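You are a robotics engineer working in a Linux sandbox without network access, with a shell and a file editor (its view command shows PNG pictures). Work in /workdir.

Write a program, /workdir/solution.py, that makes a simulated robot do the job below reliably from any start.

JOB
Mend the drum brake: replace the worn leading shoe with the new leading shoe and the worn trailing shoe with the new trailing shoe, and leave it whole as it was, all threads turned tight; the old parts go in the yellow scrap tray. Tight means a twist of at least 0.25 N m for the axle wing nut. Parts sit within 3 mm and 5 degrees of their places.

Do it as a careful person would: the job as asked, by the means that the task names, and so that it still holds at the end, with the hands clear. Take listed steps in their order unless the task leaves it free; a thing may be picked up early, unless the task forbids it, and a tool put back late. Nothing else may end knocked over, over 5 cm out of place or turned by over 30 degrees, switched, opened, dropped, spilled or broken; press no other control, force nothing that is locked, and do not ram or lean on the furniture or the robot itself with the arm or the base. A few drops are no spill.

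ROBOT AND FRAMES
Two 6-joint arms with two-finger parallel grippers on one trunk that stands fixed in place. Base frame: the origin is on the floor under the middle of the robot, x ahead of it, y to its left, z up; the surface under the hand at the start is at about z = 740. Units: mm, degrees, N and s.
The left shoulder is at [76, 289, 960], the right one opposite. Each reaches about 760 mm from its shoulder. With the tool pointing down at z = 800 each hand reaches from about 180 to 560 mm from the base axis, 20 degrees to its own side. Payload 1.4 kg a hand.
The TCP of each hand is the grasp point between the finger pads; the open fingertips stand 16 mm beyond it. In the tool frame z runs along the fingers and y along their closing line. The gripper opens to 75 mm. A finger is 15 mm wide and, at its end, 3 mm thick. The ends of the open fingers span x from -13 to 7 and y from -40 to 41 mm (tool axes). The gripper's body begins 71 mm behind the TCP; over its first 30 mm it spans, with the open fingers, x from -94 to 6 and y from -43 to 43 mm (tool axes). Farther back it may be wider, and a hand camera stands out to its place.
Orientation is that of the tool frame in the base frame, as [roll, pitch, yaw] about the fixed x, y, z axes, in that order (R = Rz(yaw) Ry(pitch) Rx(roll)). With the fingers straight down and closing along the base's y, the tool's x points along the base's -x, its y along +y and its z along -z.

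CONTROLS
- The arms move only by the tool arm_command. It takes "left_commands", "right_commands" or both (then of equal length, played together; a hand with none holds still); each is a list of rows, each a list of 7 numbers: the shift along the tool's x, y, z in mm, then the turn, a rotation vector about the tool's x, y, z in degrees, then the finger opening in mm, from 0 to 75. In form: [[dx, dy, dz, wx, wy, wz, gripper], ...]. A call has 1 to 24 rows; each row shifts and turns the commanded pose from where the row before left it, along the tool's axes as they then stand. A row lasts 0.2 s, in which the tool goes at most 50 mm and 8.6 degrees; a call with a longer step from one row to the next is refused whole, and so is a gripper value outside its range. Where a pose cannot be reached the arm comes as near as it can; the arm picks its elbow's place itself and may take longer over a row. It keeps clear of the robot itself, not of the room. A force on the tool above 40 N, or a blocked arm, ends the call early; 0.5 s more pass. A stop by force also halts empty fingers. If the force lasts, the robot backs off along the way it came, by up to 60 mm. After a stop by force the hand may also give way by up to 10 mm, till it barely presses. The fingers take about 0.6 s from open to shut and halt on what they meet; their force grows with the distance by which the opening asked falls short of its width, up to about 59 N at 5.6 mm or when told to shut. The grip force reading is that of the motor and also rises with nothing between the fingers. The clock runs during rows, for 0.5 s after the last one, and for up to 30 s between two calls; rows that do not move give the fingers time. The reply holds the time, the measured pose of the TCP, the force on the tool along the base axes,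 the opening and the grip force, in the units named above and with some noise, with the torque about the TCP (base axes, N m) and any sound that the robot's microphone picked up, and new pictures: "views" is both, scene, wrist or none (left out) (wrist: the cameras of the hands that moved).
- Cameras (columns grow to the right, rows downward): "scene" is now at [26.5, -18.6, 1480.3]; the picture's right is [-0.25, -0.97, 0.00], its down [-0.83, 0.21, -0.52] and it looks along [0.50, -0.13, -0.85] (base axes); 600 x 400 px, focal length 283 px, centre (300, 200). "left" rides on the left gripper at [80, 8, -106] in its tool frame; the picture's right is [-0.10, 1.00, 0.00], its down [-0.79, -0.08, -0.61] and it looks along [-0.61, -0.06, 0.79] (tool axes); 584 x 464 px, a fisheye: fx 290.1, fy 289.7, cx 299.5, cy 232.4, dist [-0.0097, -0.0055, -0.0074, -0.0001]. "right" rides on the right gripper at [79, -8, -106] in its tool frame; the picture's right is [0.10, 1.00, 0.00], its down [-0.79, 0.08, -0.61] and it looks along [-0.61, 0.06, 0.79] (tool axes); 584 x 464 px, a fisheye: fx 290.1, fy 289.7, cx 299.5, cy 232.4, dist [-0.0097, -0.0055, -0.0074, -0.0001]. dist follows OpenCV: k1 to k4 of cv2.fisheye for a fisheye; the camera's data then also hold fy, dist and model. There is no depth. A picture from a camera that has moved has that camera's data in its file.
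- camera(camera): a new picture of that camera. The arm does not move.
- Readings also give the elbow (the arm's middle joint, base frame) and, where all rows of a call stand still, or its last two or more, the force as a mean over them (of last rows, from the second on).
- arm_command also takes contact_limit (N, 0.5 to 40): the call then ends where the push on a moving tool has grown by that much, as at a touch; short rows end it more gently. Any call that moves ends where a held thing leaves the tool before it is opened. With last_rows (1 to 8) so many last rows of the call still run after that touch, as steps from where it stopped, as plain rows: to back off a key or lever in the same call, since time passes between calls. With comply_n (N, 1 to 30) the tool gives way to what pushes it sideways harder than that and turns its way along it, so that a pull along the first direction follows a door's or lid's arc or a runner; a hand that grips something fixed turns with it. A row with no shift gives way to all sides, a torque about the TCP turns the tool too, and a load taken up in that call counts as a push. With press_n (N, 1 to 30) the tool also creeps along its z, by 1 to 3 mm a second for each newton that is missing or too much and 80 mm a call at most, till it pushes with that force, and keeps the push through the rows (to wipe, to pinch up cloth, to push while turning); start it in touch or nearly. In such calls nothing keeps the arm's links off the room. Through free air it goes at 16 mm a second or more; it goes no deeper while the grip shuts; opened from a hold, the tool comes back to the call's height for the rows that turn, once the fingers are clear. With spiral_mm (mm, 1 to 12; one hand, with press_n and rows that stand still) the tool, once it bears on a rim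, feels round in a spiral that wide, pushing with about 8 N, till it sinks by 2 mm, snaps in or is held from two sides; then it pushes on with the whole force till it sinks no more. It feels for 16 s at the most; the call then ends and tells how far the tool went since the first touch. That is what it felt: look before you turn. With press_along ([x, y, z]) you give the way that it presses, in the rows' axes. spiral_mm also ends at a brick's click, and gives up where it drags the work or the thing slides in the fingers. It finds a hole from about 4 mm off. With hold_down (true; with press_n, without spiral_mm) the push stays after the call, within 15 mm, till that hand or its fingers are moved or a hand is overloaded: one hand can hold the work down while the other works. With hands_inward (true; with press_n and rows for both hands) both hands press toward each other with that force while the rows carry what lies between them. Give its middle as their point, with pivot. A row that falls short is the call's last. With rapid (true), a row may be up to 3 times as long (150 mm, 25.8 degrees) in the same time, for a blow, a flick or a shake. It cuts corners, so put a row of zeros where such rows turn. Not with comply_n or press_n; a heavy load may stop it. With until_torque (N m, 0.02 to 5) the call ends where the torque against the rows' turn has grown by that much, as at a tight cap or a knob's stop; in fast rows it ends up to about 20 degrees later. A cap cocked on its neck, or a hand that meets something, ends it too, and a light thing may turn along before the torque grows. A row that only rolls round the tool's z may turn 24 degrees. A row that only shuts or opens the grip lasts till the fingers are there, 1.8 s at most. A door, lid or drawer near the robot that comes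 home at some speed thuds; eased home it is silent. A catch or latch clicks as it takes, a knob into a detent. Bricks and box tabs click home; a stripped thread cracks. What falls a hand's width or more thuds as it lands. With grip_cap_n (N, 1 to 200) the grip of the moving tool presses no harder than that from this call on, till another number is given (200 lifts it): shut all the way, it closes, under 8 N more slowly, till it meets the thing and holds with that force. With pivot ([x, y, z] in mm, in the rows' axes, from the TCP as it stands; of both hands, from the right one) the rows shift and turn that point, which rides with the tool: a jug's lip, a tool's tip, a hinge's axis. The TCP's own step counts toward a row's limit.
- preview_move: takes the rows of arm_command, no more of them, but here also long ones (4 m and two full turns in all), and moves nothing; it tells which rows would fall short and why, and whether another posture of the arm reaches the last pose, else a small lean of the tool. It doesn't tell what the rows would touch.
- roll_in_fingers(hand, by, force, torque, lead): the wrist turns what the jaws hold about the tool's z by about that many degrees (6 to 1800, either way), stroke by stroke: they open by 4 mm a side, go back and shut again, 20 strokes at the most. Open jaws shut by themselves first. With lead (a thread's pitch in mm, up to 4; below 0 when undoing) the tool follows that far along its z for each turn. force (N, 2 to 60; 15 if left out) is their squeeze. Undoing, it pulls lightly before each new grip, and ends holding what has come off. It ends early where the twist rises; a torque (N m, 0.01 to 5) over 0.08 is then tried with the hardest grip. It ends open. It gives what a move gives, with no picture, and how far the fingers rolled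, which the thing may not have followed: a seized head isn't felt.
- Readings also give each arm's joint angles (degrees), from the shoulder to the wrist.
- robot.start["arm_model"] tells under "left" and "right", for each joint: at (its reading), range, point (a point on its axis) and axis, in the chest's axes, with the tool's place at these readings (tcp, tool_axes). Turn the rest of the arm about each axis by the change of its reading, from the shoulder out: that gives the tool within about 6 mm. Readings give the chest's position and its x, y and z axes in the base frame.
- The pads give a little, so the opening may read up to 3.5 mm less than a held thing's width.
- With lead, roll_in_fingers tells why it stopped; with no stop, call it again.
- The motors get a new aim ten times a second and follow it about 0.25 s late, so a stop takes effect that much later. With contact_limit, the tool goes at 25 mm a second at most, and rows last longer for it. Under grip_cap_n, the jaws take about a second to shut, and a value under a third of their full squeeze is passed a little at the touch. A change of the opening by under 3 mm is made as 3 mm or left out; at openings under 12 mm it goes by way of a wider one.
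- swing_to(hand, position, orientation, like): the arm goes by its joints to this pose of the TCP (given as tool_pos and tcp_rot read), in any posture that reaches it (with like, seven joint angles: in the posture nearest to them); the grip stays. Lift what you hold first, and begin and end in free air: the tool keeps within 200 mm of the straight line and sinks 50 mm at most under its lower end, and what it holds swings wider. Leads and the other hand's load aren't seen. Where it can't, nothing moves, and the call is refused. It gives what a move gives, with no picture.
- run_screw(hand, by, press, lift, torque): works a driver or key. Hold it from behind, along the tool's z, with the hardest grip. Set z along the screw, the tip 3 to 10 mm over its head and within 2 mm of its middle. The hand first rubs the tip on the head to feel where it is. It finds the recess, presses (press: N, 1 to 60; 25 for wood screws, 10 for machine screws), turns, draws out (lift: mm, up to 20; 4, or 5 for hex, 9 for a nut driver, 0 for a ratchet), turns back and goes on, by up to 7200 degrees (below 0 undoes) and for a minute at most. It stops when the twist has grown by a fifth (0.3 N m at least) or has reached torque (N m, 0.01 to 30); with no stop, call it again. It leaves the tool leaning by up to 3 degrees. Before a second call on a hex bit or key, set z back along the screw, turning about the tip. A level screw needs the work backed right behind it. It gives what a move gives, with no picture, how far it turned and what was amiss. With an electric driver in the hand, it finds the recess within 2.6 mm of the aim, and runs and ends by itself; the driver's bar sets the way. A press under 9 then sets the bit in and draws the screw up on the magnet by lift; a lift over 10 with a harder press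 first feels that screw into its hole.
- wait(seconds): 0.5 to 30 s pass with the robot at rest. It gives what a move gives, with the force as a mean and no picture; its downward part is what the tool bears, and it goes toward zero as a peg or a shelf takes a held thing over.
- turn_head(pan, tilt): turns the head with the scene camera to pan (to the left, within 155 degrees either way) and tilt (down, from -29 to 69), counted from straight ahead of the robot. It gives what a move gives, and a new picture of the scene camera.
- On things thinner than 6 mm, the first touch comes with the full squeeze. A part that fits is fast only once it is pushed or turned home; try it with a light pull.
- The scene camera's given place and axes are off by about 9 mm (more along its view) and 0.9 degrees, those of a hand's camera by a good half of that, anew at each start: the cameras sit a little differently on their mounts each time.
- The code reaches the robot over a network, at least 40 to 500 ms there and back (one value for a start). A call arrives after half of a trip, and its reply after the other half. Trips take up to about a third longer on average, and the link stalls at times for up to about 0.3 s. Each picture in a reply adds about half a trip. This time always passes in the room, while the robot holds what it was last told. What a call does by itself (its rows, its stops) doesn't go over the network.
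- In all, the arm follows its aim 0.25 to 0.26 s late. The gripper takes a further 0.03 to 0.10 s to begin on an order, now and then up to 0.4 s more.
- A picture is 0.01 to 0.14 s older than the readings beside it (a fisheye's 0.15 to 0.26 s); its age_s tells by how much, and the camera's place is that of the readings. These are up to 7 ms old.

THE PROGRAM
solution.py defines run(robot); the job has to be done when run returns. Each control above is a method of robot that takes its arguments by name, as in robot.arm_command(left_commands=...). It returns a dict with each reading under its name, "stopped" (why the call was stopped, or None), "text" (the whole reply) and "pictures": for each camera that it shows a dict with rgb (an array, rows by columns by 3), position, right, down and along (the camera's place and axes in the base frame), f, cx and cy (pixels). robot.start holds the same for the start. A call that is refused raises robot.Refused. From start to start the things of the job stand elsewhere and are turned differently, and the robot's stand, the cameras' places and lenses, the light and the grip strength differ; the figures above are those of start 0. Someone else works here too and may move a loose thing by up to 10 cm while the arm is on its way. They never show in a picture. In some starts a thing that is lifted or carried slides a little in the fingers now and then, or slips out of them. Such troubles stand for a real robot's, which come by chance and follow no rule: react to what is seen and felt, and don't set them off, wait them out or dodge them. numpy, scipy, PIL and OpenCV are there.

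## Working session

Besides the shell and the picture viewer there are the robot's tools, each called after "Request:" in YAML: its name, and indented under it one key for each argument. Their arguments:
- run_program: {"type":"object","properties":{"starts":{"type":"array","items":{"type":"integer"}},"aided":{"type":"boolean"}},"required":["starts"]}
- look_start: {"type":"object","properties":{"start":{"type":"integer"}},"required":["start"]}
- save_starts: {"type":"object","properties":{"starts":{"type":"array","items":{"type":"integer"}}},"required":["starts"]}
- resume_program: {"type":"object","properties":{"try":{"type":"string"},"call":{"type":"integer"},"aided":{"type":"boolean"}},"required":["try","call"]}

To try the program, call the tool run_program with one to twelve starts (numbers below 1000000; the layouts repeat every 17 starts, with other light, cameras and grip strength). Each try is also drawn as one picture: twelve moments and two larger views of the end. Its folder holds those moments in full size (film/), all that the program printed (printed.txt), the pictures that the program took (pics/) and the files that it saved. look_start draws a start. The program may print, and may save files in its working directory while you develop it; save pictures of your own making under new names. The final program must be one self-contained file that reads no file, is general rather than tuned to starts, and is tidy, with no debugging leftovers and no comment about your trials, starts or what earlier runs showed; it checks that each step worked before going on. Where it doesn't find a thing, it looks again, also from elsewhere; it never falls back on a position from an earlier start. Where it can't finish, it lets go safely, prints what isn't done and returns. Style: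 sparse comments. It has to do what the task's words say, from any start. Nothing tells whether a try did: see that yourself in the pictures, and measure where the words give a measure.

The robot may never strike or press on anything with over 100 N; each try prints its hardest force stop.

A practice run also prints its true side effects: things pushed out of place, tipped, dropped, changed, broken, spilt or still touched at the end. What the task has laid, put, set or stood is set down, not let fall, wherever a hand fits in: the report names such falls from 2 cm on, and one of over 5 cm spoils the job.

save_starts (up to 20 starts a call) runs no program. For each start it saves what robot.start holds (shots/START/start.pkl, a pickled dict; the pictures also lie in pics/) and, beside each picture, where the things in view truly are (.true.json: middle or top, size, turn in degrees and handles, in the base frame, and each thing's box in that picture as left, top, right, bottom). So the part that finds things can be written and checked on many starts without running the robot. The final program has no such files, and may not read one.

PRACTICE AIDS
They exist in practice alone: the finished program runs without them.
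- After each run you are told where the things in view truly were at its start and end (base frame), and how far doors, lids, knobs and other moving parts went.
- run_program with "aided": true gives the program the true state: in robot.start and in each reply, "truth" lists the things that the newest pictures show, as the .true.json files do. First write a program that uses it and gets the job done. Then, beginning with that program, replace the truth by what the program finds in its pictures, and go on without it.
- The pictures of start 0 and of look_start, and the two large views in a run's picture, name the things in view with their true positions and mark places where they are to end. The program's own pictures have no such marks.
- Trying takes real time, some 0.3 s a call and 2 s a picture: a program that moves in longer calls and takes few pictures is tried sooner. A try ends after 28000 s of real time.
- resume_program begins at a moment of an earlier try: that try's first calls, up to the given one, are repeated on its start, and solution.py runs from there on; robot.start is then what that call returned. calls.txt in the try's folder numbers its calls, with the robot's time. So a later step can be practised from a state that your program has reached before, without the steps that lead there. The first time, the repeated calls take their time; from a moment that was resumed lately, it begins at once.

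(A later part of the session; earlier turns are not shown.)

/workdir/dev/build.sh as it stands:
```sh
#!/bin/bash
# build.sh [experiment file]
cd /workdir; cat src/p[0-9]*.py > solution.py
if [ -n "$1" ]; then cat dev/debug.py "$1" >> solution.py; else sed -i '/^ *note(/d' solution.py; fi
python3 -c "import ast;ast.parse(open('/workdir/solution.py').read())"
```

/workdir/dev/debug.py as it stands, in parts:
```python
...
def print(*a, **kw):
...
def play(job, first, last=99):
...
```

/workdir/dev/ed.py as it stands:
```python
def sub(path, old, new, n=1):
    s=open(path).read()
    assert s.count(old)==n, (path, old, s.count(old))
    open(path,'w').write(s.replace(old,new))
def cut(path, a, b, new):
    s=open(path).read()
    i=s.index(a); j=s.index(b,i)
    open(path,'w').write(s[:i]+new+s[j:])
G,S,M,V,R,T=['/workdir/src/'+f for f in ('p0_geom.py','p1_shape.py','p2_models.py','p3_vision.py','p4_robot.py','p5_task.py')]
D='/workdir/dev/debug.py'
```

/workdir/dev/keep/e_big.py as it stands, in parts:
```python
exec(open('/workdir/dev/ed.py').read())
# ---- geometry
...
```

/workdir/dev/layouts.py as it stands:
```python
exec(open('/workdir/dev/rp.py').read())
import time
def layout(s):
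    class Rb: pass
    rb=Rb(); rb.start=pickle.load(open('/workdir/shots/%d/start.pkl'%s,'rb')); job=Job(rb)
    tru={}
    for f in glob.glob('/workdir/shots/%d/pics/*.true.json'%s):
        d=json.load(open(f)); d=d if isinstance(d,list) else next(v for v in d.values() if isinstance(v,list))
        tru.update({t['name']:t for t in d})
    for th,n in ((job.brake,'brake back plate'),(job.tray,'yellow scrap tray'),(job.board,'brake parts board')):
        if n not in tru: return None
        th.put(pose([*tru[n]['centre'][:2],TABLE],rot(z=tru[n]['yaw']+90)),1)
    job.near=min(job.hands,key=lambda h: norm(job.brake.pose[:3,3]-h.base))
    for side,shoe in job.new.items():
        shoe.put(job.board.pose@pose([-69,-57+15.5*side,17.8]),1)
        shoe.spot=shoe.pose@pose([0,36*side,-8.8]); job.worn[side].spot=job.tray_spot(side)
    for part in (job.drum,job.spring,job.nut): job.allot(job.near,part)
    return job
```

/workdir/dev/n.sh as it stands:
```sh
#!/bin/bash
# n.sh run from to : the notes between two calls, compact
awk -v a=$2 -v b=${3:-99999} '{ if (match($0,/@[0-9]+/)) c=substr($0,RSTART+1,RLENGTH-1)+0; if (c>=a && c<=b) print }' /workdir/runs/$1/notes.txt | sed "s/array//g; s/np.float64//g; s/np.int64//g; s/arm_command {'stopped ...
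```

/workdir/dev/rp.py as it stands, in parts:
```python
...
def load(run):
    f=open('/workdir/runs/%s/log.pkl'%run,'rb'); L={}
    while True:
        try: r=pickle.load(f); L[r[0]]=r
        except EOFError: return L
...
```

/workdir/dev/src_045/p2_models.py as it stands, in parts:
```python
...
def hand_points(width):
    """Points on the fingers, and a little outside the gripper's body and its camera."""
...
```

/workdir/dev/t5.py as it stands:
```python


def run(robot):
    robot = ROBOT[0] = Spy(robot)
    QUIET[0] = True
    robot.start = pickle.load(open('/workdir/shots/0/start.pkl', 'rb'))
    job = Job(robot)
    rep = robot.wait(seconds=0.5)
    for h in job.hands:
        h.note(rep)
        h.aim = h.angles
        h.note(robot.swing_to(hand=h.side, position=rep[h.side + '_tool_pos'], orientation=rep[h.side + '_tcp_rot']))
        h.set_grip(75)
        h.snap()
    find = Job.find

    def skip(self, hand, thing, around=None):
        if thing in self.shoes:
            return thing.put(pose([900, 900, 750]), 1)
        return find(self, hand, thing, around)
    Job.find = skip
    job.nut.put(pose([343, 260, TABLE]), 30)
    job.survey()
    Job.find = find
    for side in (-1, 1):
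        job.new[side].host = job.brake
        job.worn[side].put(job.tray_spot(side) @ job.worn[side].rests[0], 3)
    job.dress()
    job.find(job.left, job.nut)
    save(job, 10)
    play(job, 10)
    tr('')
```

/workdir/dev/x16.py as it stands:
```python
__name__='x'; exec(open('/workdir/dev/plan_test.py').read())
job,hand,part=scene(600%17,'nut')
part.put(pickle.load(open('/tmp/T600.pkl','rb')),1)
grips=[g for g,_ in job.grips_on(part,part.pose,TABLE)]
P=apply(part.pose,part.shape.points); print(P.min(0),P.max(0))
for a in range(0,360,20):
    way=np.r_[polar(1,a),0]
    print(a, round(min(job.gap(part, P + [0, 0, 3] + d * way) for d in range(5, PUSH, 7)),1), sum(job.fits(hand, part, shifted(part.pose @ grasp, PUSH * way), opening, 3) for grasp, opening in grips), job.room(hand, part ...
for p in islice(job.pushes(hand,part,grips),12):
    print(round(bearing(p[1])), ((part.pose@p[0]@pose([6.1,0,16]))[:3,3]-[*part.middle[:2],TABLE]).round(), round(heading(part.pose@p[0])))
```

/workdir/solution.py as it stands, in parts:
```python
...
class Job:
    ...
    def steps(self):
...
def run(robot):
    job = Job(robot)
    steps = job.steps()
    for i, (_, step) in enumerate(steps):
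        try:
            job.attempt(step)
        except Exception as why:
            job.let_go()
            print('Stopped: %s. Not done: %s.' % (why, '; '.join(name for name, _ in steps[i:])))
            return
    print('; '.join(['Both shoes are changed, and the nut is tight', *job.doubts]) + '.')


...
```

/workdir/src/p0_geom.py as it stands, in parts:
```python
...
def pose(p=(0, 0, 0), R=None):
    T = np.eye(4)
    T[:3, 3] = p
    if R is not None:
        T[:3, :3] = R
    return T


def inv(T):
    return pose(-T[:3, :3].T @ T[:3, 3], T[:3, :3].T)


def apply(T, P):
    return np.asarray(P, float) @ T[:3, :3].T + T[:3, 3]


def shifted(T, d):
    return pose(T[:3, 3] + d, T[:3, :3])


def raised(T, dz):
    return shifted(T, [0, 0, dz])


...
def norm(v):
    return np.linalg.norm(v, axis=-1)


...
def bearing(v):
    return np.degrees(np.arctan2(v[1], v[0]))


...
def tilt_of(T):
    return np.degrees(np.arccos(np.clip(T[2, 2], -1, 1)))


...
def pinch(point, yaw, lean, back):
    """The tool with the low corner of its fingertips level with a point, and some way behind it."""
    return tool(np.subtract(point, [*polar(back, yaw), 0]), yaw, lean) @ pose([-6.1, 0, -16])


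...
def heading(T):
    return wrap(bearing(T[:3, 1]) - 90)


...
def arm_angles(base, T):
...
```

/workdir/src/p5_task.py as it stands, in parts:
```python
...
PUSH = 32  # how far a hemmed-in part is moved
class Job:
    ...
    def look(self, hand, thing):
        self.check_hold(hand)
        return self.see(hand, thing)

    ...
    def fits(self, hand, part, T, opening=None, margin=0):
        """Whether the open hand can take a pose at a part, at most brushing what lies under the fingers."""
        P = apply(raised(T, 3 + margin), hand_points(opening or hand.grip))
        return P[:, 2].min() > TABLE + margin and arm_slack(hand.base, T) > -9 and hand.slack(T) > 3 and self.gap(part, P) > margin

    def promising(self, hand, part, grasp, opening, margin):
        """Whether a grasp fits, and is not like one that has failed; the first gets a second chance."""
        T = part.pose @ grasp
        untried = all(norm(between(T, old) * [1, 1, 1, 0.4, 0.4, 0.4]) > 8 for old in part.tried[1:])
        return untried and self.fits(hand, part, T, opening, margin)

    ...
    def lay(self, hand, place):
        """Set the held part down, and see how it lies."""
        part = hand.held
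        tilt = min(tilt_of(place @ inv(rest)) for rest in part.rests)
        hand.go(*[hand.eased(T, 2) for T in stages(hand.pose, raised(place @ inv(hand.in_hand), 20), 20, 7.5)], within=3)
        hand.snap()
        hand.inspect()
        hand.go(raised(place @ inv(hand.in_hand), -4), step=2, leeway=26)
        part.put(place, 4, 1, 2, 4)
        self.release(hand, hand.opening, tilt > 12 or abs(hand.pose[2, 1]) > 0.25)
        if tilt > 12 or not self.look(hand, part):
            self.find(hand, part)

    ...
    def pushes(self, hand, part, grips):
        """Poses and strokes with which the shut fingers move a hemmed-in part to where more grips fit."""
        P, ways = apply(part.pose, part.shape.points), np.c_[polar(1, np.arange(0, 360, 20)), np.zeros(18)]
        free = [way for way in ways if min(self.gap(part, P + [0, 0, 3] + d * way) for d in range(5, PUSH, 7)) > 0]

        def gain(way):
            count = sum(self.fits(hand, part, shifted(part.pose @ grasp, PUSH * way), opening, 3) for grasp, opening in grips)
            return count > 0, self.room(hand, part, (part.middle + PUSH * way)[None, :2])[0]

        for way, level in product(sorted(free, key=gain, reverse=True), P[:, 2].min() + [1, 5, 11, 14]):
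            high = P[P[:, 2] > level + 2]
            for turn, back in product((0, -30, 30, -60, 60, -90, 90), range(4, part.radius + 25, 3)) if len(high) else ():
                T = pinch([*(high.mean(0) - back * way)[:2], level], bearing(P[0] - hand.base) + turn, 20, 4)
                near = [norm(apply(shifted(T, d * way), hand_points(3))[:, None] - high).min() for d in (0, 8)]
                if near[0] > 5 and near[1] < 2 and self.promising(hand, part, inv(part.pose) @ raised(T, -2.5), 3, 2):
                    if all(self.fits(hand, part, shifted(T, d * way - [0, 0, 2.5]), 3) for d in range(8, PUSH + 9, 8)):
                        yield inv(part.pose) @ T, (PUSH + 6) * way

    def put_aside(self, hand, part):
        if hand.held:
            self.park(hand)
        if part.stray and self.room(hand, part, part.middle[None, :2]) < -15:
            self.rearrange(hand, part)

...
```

```bash
cd /workdir && W=170 dev/n.sh 046_start600 0 130 | head -70; tail -12 runs/046_start600/notes.txt | cut -c1-150; grep -c "" runs/046_start600/notes.txt; grep "turn " runs/046_start600/notes.txt | tail -4
```

```text
 fits [(0.72, 0.69, [483, 62, 777.], 1), (0.35, 0.25, [533, -216, 779.], 6)] @11
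 fits [(1.0, 0.94, [529, -207, 745.], 2), (0.58, 0.51, [503, -114, 758.], 9), (0.5, 0.46, [460, 304, 757.], 1), (0.5, 0.41, [584, 305, 755.], 0)] @11
 fits [(0.84, 0.67, [531, 356, 745.], 0), (0.46, 0.42, [587, -152, 733.], 4), (0.38, 0.31, [464, -173, 742.], 4)] @11
 cal right 0.95 [81.2 -6. -106.1] @14
 1 r see brake sup 0.82 d [13.5 14.7 3.7 2. -0.9 -0.4] at [486. 64. -0.] [0. 0. 5.2] @14
 cal right 0.91 [81.4 -6.2 -105.9] @17
 2 r see tray sup 0.88 d [-1.6 -1.7 2.3 -0.1 0.2 0.5] at [528. -208.1 0.1] [-0. 0. 12.1] @17
 cal left 0.92 [71.9 7.1 -104.8] @21
 3 l see brake sup 0.87 d [4.9 -0.8 -1.1 -0.3 0.2 1.6] at [488.6 64.3 -0.1] [0.1 -0. 5.2] @21
 cal left 0.94 [72.1 7.3 -104.7] @24
 4 l see board sup 1.00 d [13.2 8.6 0.2 0.3 0.6 -0.1] at [543.3 363. 0. ] [0. 0.1 0.1] @24
 fits [(0.88, 0.89, [370, 348, 740.], 128), (0.46, 0.35, [530, 141, 750.], 89)] @27
 fits [(0.77, 0.68, [369, 346, 742.], 128), (0.42, 0.35, [371, 323, 756.], 179), (0.4, 0.38, [351, 352, 744.], 91)] @31
 5 l see nut sup 0.77 d [2. 3.8 5.4 -0.4 0.6 -0.4] at [362.5 338.2 16.4] [-124.8 37.1 -19.8] @31
STEP 10 put on the nut @31 t 972
 push [-29.1 -24.4 0. ] [380.8 360.2 744.3] -53 @31
 6 l see nut sup 0.68 d [-0.4 2.2 -3. -0.6 -0.2 0.3] at [363.2 338.9 16.4] [-124.3 37.5 -19.7] @35
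 7 l see nut sup 0.67 d [6.4 9.1 -0.7 0.3 -0.2 -0.2] at [363.2 338.8 16.3] [-124.2 37.2 -19.7] @38
 8 l see nut sup 0.70 d [0.1 0.2 0.7 0.5 -0. -0. ] at [363.3 338.7 16.3] [-123.9 37. -19.8] @41
 MISHAP the left hand is held up @50
 push [-29.1 24.4 0. ] [383.7 323.4 750.6] 7 @53
 9 l MISS nut sup 0.29 d [-2.7 3.9 -4.5 -0.9 -0.1 0.2] at [363.3 338.7 16.3] [-123.9 37. -19.8] @56
 fits [(0.66, 0.59, [355, 348, 756.], 91), (0.25, 0.14, [404, 359, 750.], 124)] @59
 fits [(0.68, 0.62, [353, 347, 760.], 88), (0.54, 0.51, [389, 355, 750.], 1), (0.41, 0.33, [375, 323, 756.], 90)] @63
 10 l see nut sup 0.64 d [0.7 -10.2 -3.8 0. -0.1 0.2] at [344.4 340.8 9.8] [-86.1 37.5 -59.4] @63
 MISHAP the nut was not where it had been @63
 stray 21 6 88 36 28 59.5 to 4 @66
 11 l see nut sup 0.73 d [0.6 -1.3 -3.1 -1.6 -0.3 -0.1] at [344.1 340.5 9.9] [-87.3 38. -59. ] @71
 12 l see nut sup 0.68 d [0.4 -0.5 0.3 -0.4 -0.1 0.2] at [344.4 340.6 9.9] [-87.6 38.2 -59. ] @74
 fits [(0.69, 0.63, [351, 343, 752.], 87), (0.55, 0.52, [387, 387, 752.], 2), (0.72, 0.43, [527, 147, 729.], 39), (0.38, 0.24, [404, 240, 747.], 124)] @87
 fits [(0.64, 0.58, [351, 342, 751.], 88), (0.44, 0.36, [385, 364, 752.], 2), (0.52, 0.43, [368, 355, 753.], 124)] @91
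 13 l see nut sup 0.62 d [0.5 -1.5 -0.6 0.7 -0.6 0.4] at [339.2 338.8 9.3] [-82.4 49.3 -71.2] @91
 MISHAP the grip on the nut is wrong @91
 stray 20 6 88 31 13 59.5 to 8 @94
 14 l see nut sup 0.75 d [-0.5 -0.2 -0.4 -0.1 -0.2 0.8] at [339.2 338.8 9.2] [-82. 49.6 -70.7] @97
 15 l see nut sup 0.67 d [1. -0.2 -0.8 -0.3 0.2 0.1] at [339.1 338.5 9.3] [-82.4 49.9 -70.7] @100
 16 l held nut sup 0.67 d [0.7 0.4 -0.5 -0.2 1.5 2.2] at [338.6 337.8 34.4] [-80.6 52.4 -70.1] @106
 MISHAP the nut did not lie right @106
 17 l held nut sup 0.74 d [-0.2 0.8 -0.3 -3.9 0.8 -5. ] at [338.4 337.8 33.5] [-86.4 52.8 -73.3] @108
 place 12 [343. 220. 753.9] 52 -88 @108
 18 l held nut sup 0.76 d [-0.3 1.5 -0.5 0.3 -0.2 0.4] at [343.8 221.8 20.1] [0.4 -18.7 178.7] @112
 19 l see nut sup 0.65 d [-2. -2.7 -5.4 0.4 0.9 -0.7] at [343.5 223.6 1.6] [-0.7 -17.9 177.6] @118
 20 l see nut sup 0.60 d [-4.5 -2.3 -0.5 0.3 0.8 3.6] at [343.9 223.6 1.7] [1.6 17.2 -177.4] @123
 21 l MISS nut sup 0.46 d [-0.4 -1.4 -0.1 0.9 -0.1 0. ] at [343.9 223.6 1.7] [1.6 17.2 -177.4] @126
 fits [(0.89, 0.87, [352, 219, 735.], 3), (0.75, 0.63, [506, 119, 761.], 57), (0.46, 0.35, [407, 231, 745.], 91)] @129
   63 l meas nut sup 0.78 sh 0.82 d [ 0.   0.  -0.4  0.1 -0.4 29.9] @343
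STEP 12 take the hands away @343 t 1704
    truth brake back plate [492.0, 64.0, 798.0] yaw -85.0 tilt 0 [740.0, 856.0]
    truth new leading shoe [495.0, 37.0, 785.0] yaw -84.0 tilt 0 [776.0, 794.0]
    truth new trailing shoe [490.0, 90.0, 785.0] yaw 95.0 tilt 180 [776.0, 794.0]
    truth brake drum [492.0, 65.0, 807.0] yaw -86.0 tilt 0 [777.0, 837.0]
    truth axle wing nut [492.0, 64.0, 849.0] yaw 162.0 tilt 0 [837.0, 861.0]
    truth worn leading shoe [541.0, -247.0, 753.0] yaw -77.0 tilt 0 [744.0, 762.0]
    truth worn trailing shoe [527.0, -166.0, 753.0] yaw 102.0 tilt 180 [744.0, 762.0]
    truth brake parts board [549.0, 362.0, 749.0] yaw -90.0 tilt 0 [740.0, 759.0]
    truth yellow scrap tray [536.0, -204.0, 757.0] yaw -78.0 tilt 0 [740.0, 775.0]
    truth drum brake leaflet [794.0, -55.0, 873.0] yaw -80.0 tilt 0 [740.0, 1005.0]
174
    turn -39 -3 18.1 0.29 False 97.6 @337
    turn -42 -2 18.1 0.45 False 97.6 @338
    turn -44 -2 18.1 0.44 False 97.59 @339
    turn -46 -2 18.1 0.5 False 97.58 @340
```

```bash
cd /workdir && cat > /tmp/c.py <<'E'
import pickle, numpy as np
exec(open('src/p0_geom.py').read())
f=open('runs/046_start600/log.pkl','rb')
while True:
    try: n,name,kw,rep=pickle.load(f)
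    except EOFError: break
    if 38<=n<=56 and 'left_tool_pos' in rep:
        T=pose(rep['left_tool_pos'],Rotation.from_euler('xyz',rep['left_tcp_rot'],degrees=True).as_matrix())
        rows=np.array(kw.get('left_commands',[[0]*7]))
        print(n,name,len(rows),(T[:3,:3]@rows[:,:3].sum(0)).round(1),rep['left_tool_pos'],round(180-tilt_of(T)),round(heading(T)),rep['left_force'],rep['left_gripper_width'],arm_angles(np.array([60,300,960.]),T)[0].round(),[t['centre'] for t in rep.get('truth',[]) if 'nut' in t['name']])
E
python3 /tmp/c.py; W=170 dev/n.sh 046_start600 129 200 | head -30; python3 dev/pics.py 046_start600 4 0.55 38 41 52 56
```

```text
39 arm_command 4 [ 1.9 -8.7 -6.5] [389.0, 353.1, 772.1] 19 -51 [0.7, -0.1, 0.2] 3.5 [ 11.  27. 109.  36.  17. -61.] [[372.0, 346.0, 748.0]]
40 wait 1 [0. 0. 0.] [389.0, 353.1, 772.1] 19 -51 [-0.7, 0.2, 0.3] 3.5 [ 11.  27. 109.  36.  17. -61.] [[372.0, 346.0, 748.0]]
42 arm_command 7 [  0.2   0.2 -13.5] [389.0, 353.6, 761.0] 19 -51 [-1.2, 1.0, 2.5] 3.5 [ 11.  28. 109.  33.  17. -61.] [[372.0, 346.0, 748.0]]
43 arm_command 4 [-0.5 -0.3 -1.1] [389.1, 353.2, 761.2] 19 -51 [-0.7, 0.0, 4.6] 3.5 [ 11.  28. 109.  33.  17. -60.] [[372.0, 346.0, 748.0]]
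44 arm_command 4 [-0.5 -0.2 -1.2] [389.0, 354.0, 760.8] 19 -51 [-0.7, -0.3, 6.9] 3.4 [ 11.  28. 109.  33.  17. -60.] [[372.0, 346.0, 748.0]]
45 arm_command 4 [-0.5 -0.5 -1. ] [389.0, 353.1, 760.8] 20 -51 [-2.2, -0.2, 6.2] 3.4 [ 11.  28. 110.  33.  17. -61.] [[372.0, 346.0, 748.0]]
46 arm_command 4 [-0.5 -0.1 -1. ] [388.9, 353.0, 760.7] 20 -51 [-2.0, 0.9, 6.2] 3.4 [ 11.  28. 110.  32.  17. -61.] [[372.0, 346.0, 748.0]]
47 arm_command 4 [-0.4 -0.1 -1. ] [388.9, 353.2, 760.6] 19 -51 [-1.8, 0.5, 6.8] 3.4 [ 11.  28. 110.  32.  17. -61.] [[372.0, 346.0, 748.0]]
48 arm_command 4 [-0.4 -0.2 -1. ] [388.9, 352.8, 760.5] 19 -51 [-1.5, 0.3, 7.7] 3.4 [ 11.  28. 110.  32.  17. -61.] [[372.0, 346.0, 748.0]]
49 arm_command 11 [-0.  0. -9.] [389.2, 353.0, 759.8] 19 -51 [-4.3, 0.5, 15.4] 3.2 [ 11.  28. 110.  33.  17. -60.] [[372.0, 346.0, 748.0]]
50 arm_command 24 [-28.9 -24.4  -3.4] [382.2, 344.7, 755.5] 21 -51 [-0.2, 3.7, 6.2] 3.2 [  8.  25. 118.  21.  14. -58.] [[370.0, 341.0, 748.0]]
51 wait 1 [0. 0. 0.] [382.2, 344.7, 755.5] 21 -51 [0.1, 3.0, 8.0] 3.2 [  8.  25. 118.  21.  14. -58.] [[370.0, 341.0, 748.0]]
53 arm_command 1 [0. 0. 0.] [382.2, 344.7, 755.5] 21 -51 [0.4, 3.9, 7.1] 3.2 [  8.  25. 118.  21.  14. -58.] [[370.0, 341.0, 748.0]]
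54 arm_command 18 [ 18.2  27.2 140.6] [390.7, 316.0, 882.2] 19 9 [0.6, -0.2, -0.2] 3.5 [  3.   9. 104.  48.  -1.   6.] [[361.0, 338.0, 749.0]]
55 wait 1 [0. 0. 0.] [390.7, 315.9, 882.2] 19 9 [0.6, 0.2, -0.5] 3.5 [  3.   9. 104.  48.  -1.   6.] [[361.0, 338.0, 749.0]]
 fits [(0.89, 0.87, [352, 219, 735.], 3), (0.75, 0.63, [506, 119, 761.], 57), (0.46, 0.35, [407, 231, 745.], 91)] @129
 fits [(0.77, 0.73, [348, 220, 742.], 3)] @133
 22 l see nut sup 0.73 d [-2.5 1. -7.6 0.2 -0.4 -0.1] at [347. 220.6 -0.6] [-4.4 1.5 179.9] @133
 MISHAP the nut was not where it had been @133
 23 l see nut sup 0.87 d [-2.2 0.7 -0.5 0.8 0.5 0. ] at [347.3 220.4 -0.6] [-4.4 2.3 179.7] @139
 24 l see nut sup 0.68 d [-0.7 -1.1 5.7 -0.1 -1. -0.1] at [346.7 220.4 -0.4] [-4.1 1.8 179.6] @142
 25 l held nut sup 0.67 d [-0.5 -0.3 0.9 -0. 0.3 -0. ] at [347.5 220.1 19.7] [-4.7 1.6 179.5] @150
 slide [0.4 0.5 -0.5 -0. 0.2 -0.1] @150
 26 l held nut sup 0.72 d [0.2 0.5 0.1 0.9 -0.1 -1.1] at [490. 62.3 150.3] [-0.5 1.7 179.6] @153
 27 l see brake sup 0.89 d [-5.1 4.5 5.7 -0.6 -0.2 -1.1] at [487.2 63.3 -0.1] [-0.1 -0. 4.6] @153
 28 l held nut sup 0.62 d [3.3 -0.3 2.3 -0.1 -1.7 -0.3] at [487.5 63.9 129.9] [-2.2 0.2 -179.5] @157
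 29 l see brake sup 0.92 d [0.4 0.3 0.1 -0.1 -0. 0.1] at [487.3 63.4 -0.1] [-0.1 -0. 4.6] @157
 slide [-0.1 0.7 0. -1.1 -1.1 -1. ] @157
 30 l held nut sup 0.66 d [-0.2 0.6 0.5 1.3 1.3 0.4] at [488.2 63.4 120.1] [2. -2.1 -178.8] @161
 31 l see brake sup 0.89 d [-0.3 -0.3 0. -0. 0. 0. ] at [487.3 63.4 -0.1] [-0.1 -0. 4.6] @161
 height [1.2 0.1 7.8] 0.18 @166
 height [1.2 0.1 7.8] 0.18 @166
 height [0.9 -0.1 7.6] 0.87 @167
 height [1. 0.2 7.5] 1.1 @168
 height [-1.1 0.3 7.3] 1.14 @169
 height [-1.4 1. 7.7] 0.96 @170
 height [-2.7 1.9 7.1] 0.61 @171
 height [-2.7 1.9 7.1] 0.61 @171
 32 l held nut sup 0.64 d [2.1 0. 0.6 0.3 -12.8 0.2] at [490.2 60.9 124.5] [-1.2 0.4 -179.8] @174
 33 l see brake sup 0.89 d [0.3 0.9 -0.1 0.1 0. 0.1] at [487.3 63.4 -0.1] [-0.1 -0. 4.6] @174
 slide [-0.4 1. 0.8 -2.4 0. -0.1] @174
 34 l held nut sup 0.67 d [-0.3 0.1 -0.5 0.1 -11.7 0.3] at [489.4 63.2 118.1] [-0.1 -0.7 -179. ] @181
 35 l see brake sup 0.91 d [0.6 0.8 0.3 -0. -0.1 0.1] at [487.3 63.4 -0.1] [-0.1 -0. 4.6] @181
 height [0.2 1.5 6.5] 0.29 @186
 height [0.2 1.5 6.5] 0.29 @186
```

View /tmp/o.png

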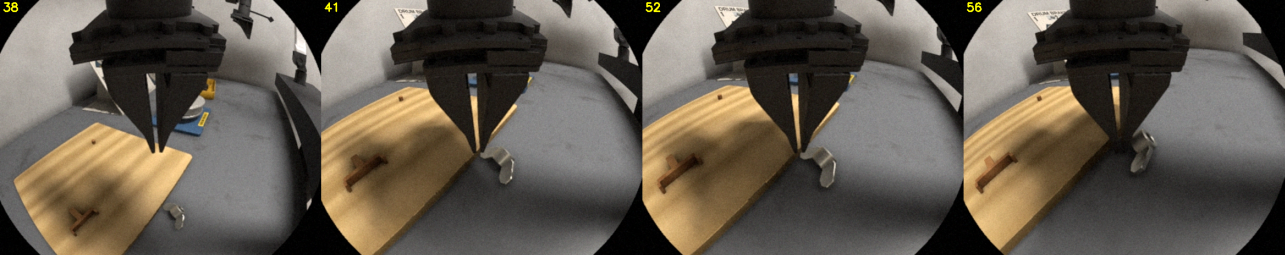

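```bash
cd /workdir && python3 - <<'E'
exec(open('/workdir/dev/ed.py').read())
cut(T, '''        for way, level in product(sorted(free''', '''    def put_aside(''', '''        for way, level in product(sorted(free, key=gain, reverse=True), P[:, 2].min() + [1, 5, 11, 14]):
            high = P[P[:, 2] > level + 2]
            for turn, back in product((0, -30, 30, -60, 60, -90, 90), range(4, part.radius + 25, 3)) if len(high) else ():
                T = pinch([*(high.mean(0) - back * way)[:2], level], bearing(P[0] - hand.base) + turn, 20, 4)
                before, after = (norm(apply(shifted(T, d * way), hand_points(3))[:, None] - high).min() for d in (0, 9))
                if before > 6 and after < 2 and self.promising(hand, part, inv(part.pose) @ raised(T, -2.5), 3, 5):
                    if all(self.fits(hand, part, shifted(T, d * way - [0, 0, 2.5]), 3, 3) for d in range(8, PUSH + 9, 8)):
                        yield inv(part.pose) @ T, (PUSH + 7) * way

''')
sub(T, "        if tilt > 12 or not self.look(hand, part):", "        if tilt > 5 or not self.look(hand, part):")
s=open('dev/t5.py').read().replace("play(job, 10)","play(job, 10, 11)"); open('dev/t5.py','w').write(s)
E
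python3 dev/x16.py | tail -12 | head -4; (timeout 200 python3 dev/plan_test.py 1 45 nut > /tmp/pt_nut.txt 2>&1 & K=4 timeout 200 python3 dev/plan_test.py 3 60 nut > /tmp/pt_b.txt 2>&1; wait); grep -h "push\|NO\|LOOP\|Error" /tmp/pt_nut.txt /tmp/pt_b.txt | cut -c1-250; wc -l /tmp/pt_*.txt; dev/build.sh dev/t5.py
```

```text
140 [ 15. -23.  11.] 7
140 [ 17. -23.  11.] -23
140 [ 16. -25.  11.] 37
140 [ 16. -19.  11.] -53
nut r rest 4 [ 476. -194.] 109 brake [512. -91.] ['push160/[18, -5, 11]/h14/1s', 0, 'l9/h108>r1/t0', 'l35/h0>r0/t11', 'ok'] 3s
nut l rest 4 [465. 190.] -174 brake [485.  77.] ['push-140/[10, 17, 20]/h-16/1s', 'l39/h96>r1/t0', 'l24/h-11>r0/t15', 'ok'] 2s
nut r rest 4 [ 434. -137.] -160 brake [492. -31.] ['push-120/[5, 17, 11]/h52/1s', 'l0/h20>r1/t0', 'l14/h42>r0/t23', 'ok'] 2s
nut r rest 4 [595. -82.] -79 brake [495. -56.] ['16s', 'NOGRIP'] 16s
nut r rest 4 [ 411. -175.] 180 brake [495. -56.] ['push119/[0, -20, 14]/h18/2s', 'l4/h0>r1/t0', 'l19/h111>r0/t23', 'ok'] 2s
nut l rest 4 [460. 137.] 165 brake [514.  13.] ['push-140/[10, 17, 20]/h6/2s', 3, 'l29/h-14>r4/t0', 'l0/h-82>r1/t0', 'l25/h-13>r0/t15', 'ok'] 6s
nut r rest 4 [531.   5.] -82 brake [512. -91.] ['push0/[-31, -7, 14]/h2/7s', '12s', 'NOGRIP'] 19s
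[((4, 'NOGRIP'), 2), ((4, 'ok'), 58)]
  61 /tmp/pt_b.txt
  33 /tmp/pt_nut.txt
  94 total
```

Request:
resume_program:
  try: "045_start600"
  call: 484
  aided: true

```text
start 600: the program ran to its end; ended at 1272 s after 166 calls; force stops 0; side effects: none; picture: runs/047_start600/film.png
truly, at the start (base frame, mm): brake back plate middle [492.0, 64.0, 798.0], turned -85.0 degrees; new leading shoe middle [479.0, 266.0, 758.0], turned -90.0 degrees; new trailing shoe middle [479.0, 349.0, 758.0], turned 90.0 degrees; brake drum middle [492.0, 64.0, 807.0], turned -85.0 degrees; axle wing nut middle [492.0, 64.0, 849.0], turned -85.0 degrees; tray top [536.0, -204.0, 744.0], turned -78.0 degrees; brake parts board middle [549.0, 362.0, 749.0], turned -90.0 degrees; yellow scrap tray middle [536.0, -204.0, 757.0], turned -78.0 degrees
truly, at the end (base frame, mm): brake back plate middle [492.0, 64.0, 798.0], turned -85.0 degrees; brake drum middle [492.0, 65.0, 807.0], turned -85.0 degrees; axle wing nut middle [492.0, 64.0, 858.0], turned -178.0 degrees; worn leading shoe middle [541.0, -247.0, 753.0], turned -77.0 degrees; worn trailing shoe middle [527.0, -166.0, 753.0], turned 102.0 degrees; tray top [536.0, -204.0, 744.0], turned -78.0 degrees; yellow scrap tray middle [536.0, -204.0, 757.0], turned -78.0 degrees; drum brake leaflet middle [794.0, -55.0, 873.0], turned -80.0 degrees; brake parts board middle [549.0, 362.0, 749.0], turned -90.0 degrees
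```

```bash
cd /workdir && dev/build.sh && W=170 dev/n.sh 047_start600 31 | head -60
```

```text
 fits [(0.79, 0.7, [370, 346, 740.], 128), (0.41, 0.35, [378, 325, 746.], 178)] @31
 5 l see nut sup 0.77 d [2.7 5.1 7.1 -0.1 -0.5 1.2] at [363.2 338.1 16.3] [-124.2 36.6 -20. ] @31
STEP 10 put on the nut @31 t 969
 push [-29.9 -25.1 0. ] [383.8 358.6 750.5] 7 @31
 6 l see nut sup 0.67 d [0. -0.5 1.1 -0.3 0.3 -0.3] at [363.3 337.9 16.3] [-124.9 36.4 -20.3] @35
 7 l see nut sup 0.80 d [1.1 -0.7 -1.1 0.2 0.3 -0.1] at [363.5 337.8 16.3] [-124.8 36.3 -20.9] @38
 fits [(0.72, 0.65, [355, 334, 743.], 88), (0.48, 0.42, [384, 369, 753.], 2)] @44
 fits [(0.69, 0.58, [354, 334, 747.], 90), (0.4, 0.35, [370, 336, 754.], 179), (0.38, 0.31, [342, 352, 755.], 178), (0.47, 0.34, [367, 312, 760.], 113), (0.36, 0.27, [375
 8 l see nut sup 0.71 d [0.8 1.5 0.6 0. -0.3 0.1] at [343.4 326.9 8.9] [-76.3 50.3 -33.9] @48
 MISHAP the nut cannot be picked up @48
 stray 15 6 90 8 125 26 to 90 @51
 9 l see nut sup 0.88 d [-5.2 -0.6 -2.2 0.1 -0.5 2.1] at [342.6 326.7 8.9] [-75.7 50.5 -33.1] @55
 10 l see nut sup 0.78 d [-0.9 -0.9 0.4 0.4 0.1 0.3] at [342.5 327. 8.9] [-75. 50.6 -32.9] @58
 11 l held nut sup 0.82 d [-4.7 0.3 0. 6.3 4.6 -25.3] at [339.2 329.9 36. ] [-80.1 35.5 -57.9] @65
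 MISHAP the nut did not lie right @65
 12 l held nut sup 0.85 d [0.2 -0.3 0.3 1. 0.7 0.9] at [339.6 330. 36.3] [-78.5 36. -57.8] @67
 place 90 [345.1 229.5 749.6] 8 83 @67
 13 l held nut sup 0.67 d [0.4 -0.5 0.9 1.7 1.5 -0.2] at [333.9 231.3 30.6] [-60.4 79. -81.6] @71
 14 l see nut sup 0.48 d [-0.6 -0.2 0.4 -0.8 -1.8 0.3] at [333.5 232.5 9.6] [-63.3 78.9 -77.6] @77
 stray 22 6 91 36 -12 59.5 to 4 @77
 15 l see nut sup 0.78 d [-0.8 -2. -4.6 -0.7 -0.2 -0.1] at [333.3 232.7 9.7] [-63.5 78.8 -77.5] @82
 16 l see nut sup 0.59 d [0.1 -0.3 -0.2 0.1 -0.2 -0.2] at [333.3 232.7 9.7] [-63.6 78.6 -77.6] @85
 17 l held nut sup 0.69 d [-0.8 -0.4 -0. 1. 0.9 -1.3] at [332.1 234.2 34.9] [-63.7 78.3 -79.5] @91
 MISHAP the nut did not lie right @91
 18 l held nut sup 0.71 d [0.1 -0.1 -0. 0.1 -0.4 -1.4] at [332. 234.1 35. ] [-65. 77.4 -80.2] @93
 place 4 [343. 230. 752.8] 49 -86 @93
 19 l held nut sup 0.61 d [1. -2.4 -0.1 -5.5 -2. -9.5] at [341.7 232.4 19.8] [3.9 -14.8 176.8] @98
 !! call 99 row 12 (left hand): the held thing left the tool
 MISHAP stopped in row 12 (left hand): the held thing left the tool
 20 l NOTHELD nut sup 0.42 d [-12.3 0.9 5.3 16.4 2.9 -1.3] at [342.6 231.1 0.3] [-0.8 6.9 -179.3] @101
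 place 8 [343. 230. 753.4] 51 -97 @101
 21 l NOTHELD nut sup 0.39 d [3.8 -1.5 15.7 0.2 12.9 -2.6] at [345.1 231.9 23.1] [-0.2 -12.1 165.5] @105
 fits [(0.84, 0.67, [348, 225, 749.], 1), (0.66, 0.52, [510, 116, 758.], 120), (0.38, 0.33, [384, 272, 751.], 53), (0.22, 0.14, [404, 233, 750.], 89)] @113
 fits [(0.71, 0.46, [348, 224, 748.], 1)] @117
 fits [(0.64, 0.51, [506, 116, 774.], 160), (0.62, 0.52, [481, 108, 759.], 13), (0.27, 0.11, [454, 115, 765.], 125)] @121
 fits [(0.92, 0.8, [350, 224, 744.], 1), (0.68, 0.42, [509, 138, 736.], 39), (0.4, 0.31, [404, 225, 749.], 90), (0.12, 0.04, [402, 425, 750.], 178)] @124
 fits [(0.71, 0.61, [347, 225, 751.], 1)] @128
 22 l see nut sup 0.70 d [0.1 -0.3 -0.6 0. -0.5 0.2] at [346.8 225.2 0.2] [1. -0.6 83.1] @128
 23 l see nut sup 0.89 d [-1.1 2.9 -1.1 0.9 1.1 -1. ] at [346.9 225.6 0.2] [0.7 -0. 82.3] @132
 24 l see nut sup 0.66 d [-1.1 0.9 1.8 -0.1 -0.6 0.2] at [347. 225.3 0.2] [0.9 -0. 82.4] @135
 25 l held nut sup 0.77 d [-1.1 0.3 0. 0.9 1.7 -0.9] at [346. 224.2 20.1] [0.5 2. 81.5] @142
 slide [0.3 0.2 -0.9 -1.4 1.5 -0.4] @142
 26 l held nut sup 0.63 d [0.2 0.1 -0.2 -0.4 -0. -0.1] at [487. 64.4 150.7] [0.2 0.4 -179.5] @145
 27 l see brake sup 0.94 d [5.3 -3.4 3.3 -0.3 -0.2 -0.2] at [487.8 62.8 -0.1] [-0. -0. 5.] @145
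 28 l held nut sup 0.64 d [0.3 0.8 0.3 2.1 0. 0.2] at [489.6 61.7 131.8] [0.5 -3. -178.9] @148
 29 l see brake sup 0.91 d [0.7 0.7 0.1 0. 0. 0.1] at [487.8 62.7 -0.1] [-0. -0. 5.] @148
 slide [-0.1 0.7 -0.8 -2.8 1.6 0.2] @148
 30 l held nut sup 0.69 d [0.4 -0.7 0.2 -1.8 -0.2 -0.1] at [488.3 63.1 118.8] [-0.5 2.6 -179.3] @152
 31 l see brake sup 0.91 d [-0.8 -0.8 0.3 -0. 0. -0. ] at [487.7 62.6 -0.1] [-0. -0. 5.] @152
 height [0.9 0.1 5.1] 0.24 @157
 height [0.9 0.1 5.1] 0.24 @157
 height [0.9 0.1 5.1] 0.24 @157
 32 l held nut sup 0.65 d [2.6 0.3 1.9 1. -0.2 -0. ] at [487.9 61.7 105.6] [1.4 -2. -178.9] @161
 33 l see brake sup 0.93 d [-0.2 0.1 -0.8 0. 0.1 0. ] at [487.7 62.6 -0.1] [-0. -0. 5.] @161
 height [0.5 1.1 0.4] 1.56 @161
 34 l see brake sup 0.91 d [0. -0.5 0.4 -0.1 -0. -0. ] at [487.7 62.6 -0.1] [-0. -0. 5.] @166
 35 l meas nut sup 0.77 d [0.2 0.4 0.7 0. 0.6 0.6] @166
 seat [-0.2 -0.4 106.7 -0.9 0.1 176.4] @166
 truth brake back plate [492.0, 64.0, 798.0] yaw -85.0 tilt 0 [740.0, 856.0]
 truth new leading shoe [495.0, 37.0, 785.0] yaw -84.0 tilt 0 [776.0, 794.0]
```

```bash
cd /workdir && dev/build.sh && python3 dev/lint.py | grep -v "unused local"; cp -r src dev/src_048; cp solution.py dev/final_048.py; grep -n "^ *note(\|open(\|pickle\|truth\|debug" solution.py; grep -n "def pushes" -B22 -A22 solution.py; grep -n "#" solution.py | grep -v "^[0-9]*:# ----\|    # ----" | cut -c1-170
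```

```text
unused globals ['run']
unused attrs set()
long lines [] lines 1762
['    def note(self, reply):']
1468-                               *[self.placings(hand, part, grip, spot, hanging) for spot in self.spots(hand, part)]):
1469-                hand.travel(place @ grip[0])
1470-                return self.lay(hand, place)
1471-            raise Blocked('the %s cannot be laid down' % part.name)
1472-        except Blocked:
1473-            self.blocked, part.spot = part.spot[:3, 3], None
1474-            raise
1475-
1476-    def rearrange(self, hand, part):
1477-        """Take a stray part however it can be reached, so that it is laid down anew."""
1478-        grips = self.grips_on(part, part.pose, TABLE)
1479-        for margin in (6, 3, 0, -1.5):
1480-            good = [grip for grip, _ in grips if self.promising(hand, part, *grip, margin)]
1481-            for chosen, _ in self.plan(hand, part, good, 4) if good else ():
1482-                self.take(hand, part, *chosen, next(width for grip, width in grips if grip is chosen), 28)
1483-                raise Mishap('the %s did not lie right' % part.name)
1484-        for grasp, stroke in islice(self.pushes(hand, part, [grip for grip, _ in grips]), 1):
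1485-            self.reach(hand, part, grasp, 3)
1486-            hand.go(shifted(part.pose @ grasp, stroke), step=2)
1487-        self.find(hand, part)
1488-        raise Mishap('the %s cannot be picked up' % part.name)
1489-
1490:    def pushes(self, hand, part, grips):
1491-        """Poses and strokes with which the shut fingers move a hemmed-in part to where more grips fit."""
1492-        P, ways = apply(part.pose, part.shape.points), np.c_[polar(1, np.arange(0, 360, 20)), np.zeros(18)]
1493-        free = [way for way in ways if min(self.gap(part, P + [0, 0, 3] + d * way) for d in range(5, PUSH, 7)) > 0]
1494-
1495-        def gain(way):
1496-            count = sum(self.fits(hand, part, shifted(part.pose @ grasp, PUSH * way), opening, 3) for grasp, opening in grips)
1497-            return count > 0, self.room(hand, part, (part.middle + PUSH * way)[None, :2])[0]
1498-
1499-        for way, level in product(sorted(free, key=gain, reverse=True), P[:, 2].min() + [1, 5, 11, 14]):
1500-            high = P[P[:, 2] > level + 2]
1501-            for turn, back in product((0, -30, 30, -60, 60, -90, 90), range(4, part.radius + 25, 3)) if len(high) else ():
1502-                T = pinch([*(high.mean(0) - back * way)[:2], level], bearing(P[0] - hand.base) + turn, 20, 4)
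1503-                before, after = (norm(apply(shifted(T, d * way), hand_points(3))[:, None] - high).min() for d in (0, 9))
1504-                if before > 6 and after < 2 and self.promising(hand, part, inv(part.pose) @ raised(T, -2.5), 3, 5):
1505-                    if all(self.fits(hand, part, shifted(T, d * way - [0, 0, 2.5]), 3, 3) for d in range(8, PUSH + 9, 8)):
1506-                        yield inv(part.pose) @ T, (PUSH + 7) * way
1507-
1508-    def put_aside(self, hand, part):
1509-        if hand.held:
1510-            self.park(hand)
1511-        if part.stray and self.room(hand, part, part.middle[None, :2]) < -15:
1512-            self.rearrange(hand, part)
137:HOUSING = 100.0  # how far the wrist's housing stands out, square to the link
140:DECK = np.array([[226, 850], [194, 875], [245, 905], [225, 905]])  # x or z that each must pass to clear the robot
141:STIFFNESS = np.array([75.0, 75, 75, 14, 14, 14])  # N m per radian
142:DRAG = np.array([0.2, 0.42, 0.27, 0.3, 0.3, 0.22])  # degrees by which friction holds each joint back
203:    two_faced = False  # whether it looks from below as it does from above
356:# The brake's frame lies on the table under the axle, with the label toward -x.
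481:SURE = 0.6  # the part of its edges that must be found before a thing counts as seen
482:SLIDE = 70  # pixels by which a guess can be off
753:    rests = (np.eye(4),)  # the ways it can lie, the better ones first
754:    right = 1  # how many of them will do
755:    props = ()  # ways in which it can lean on something
756:    period = 360  # the turn after which it looks the same
757:    tan = False  # whether part of it has the colour of the board
758:    twin = None  # a pose in which it looks nearly the same
759:    play = ()  # across, in height, in tilt and in turn
760:    holds = ()  # the pinches that can move it
761:    topple = 30  # the most tilt from which it falls back into its right rest
763:    slide = 6  # how far from the intended grasp it may be held
764:    sure = SURE  # the part of its edges that will do where it is expected
1007:TIGHT = 0.45  # N m
1008:PUSH = 32  # how far a hemmed-in part is moved
1545:            # Pictures err most along the line of sight, and the height of the touch tells by how much.
```

```bash
cd /workdir && python3 - <<'E'
exec(open('/workdir/dev/ed.py').read())
sub(T, "for name, _ in steps[i:])))", "for name, _ in steps[i:-1] or steps[-1:])))")
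E
dev/build.sh && rm -rf dev/src_048 && cp -r src dev/src_048 && cp solution.py dev/final_048.py && tail -13 solution.py && python3 -c "import solution"; rm -rf __pycache__
```

```text
def run(robot):
    job = Job(robot)
    steps = job.steps()
    for i, (_, step) in enumerate(steps):
        try:
            job.attempt(step)
        except Exception as why:
            job.let_go()
            print('Stopped: %s. Not done: %s.' % (why, '; '.join(name for name, _ in steps[i:-1] or steps[-1:])))
            return
    print('; '.join(['Both shoes are changed, and the nut is tight', *job.doubts]) + '.')
```

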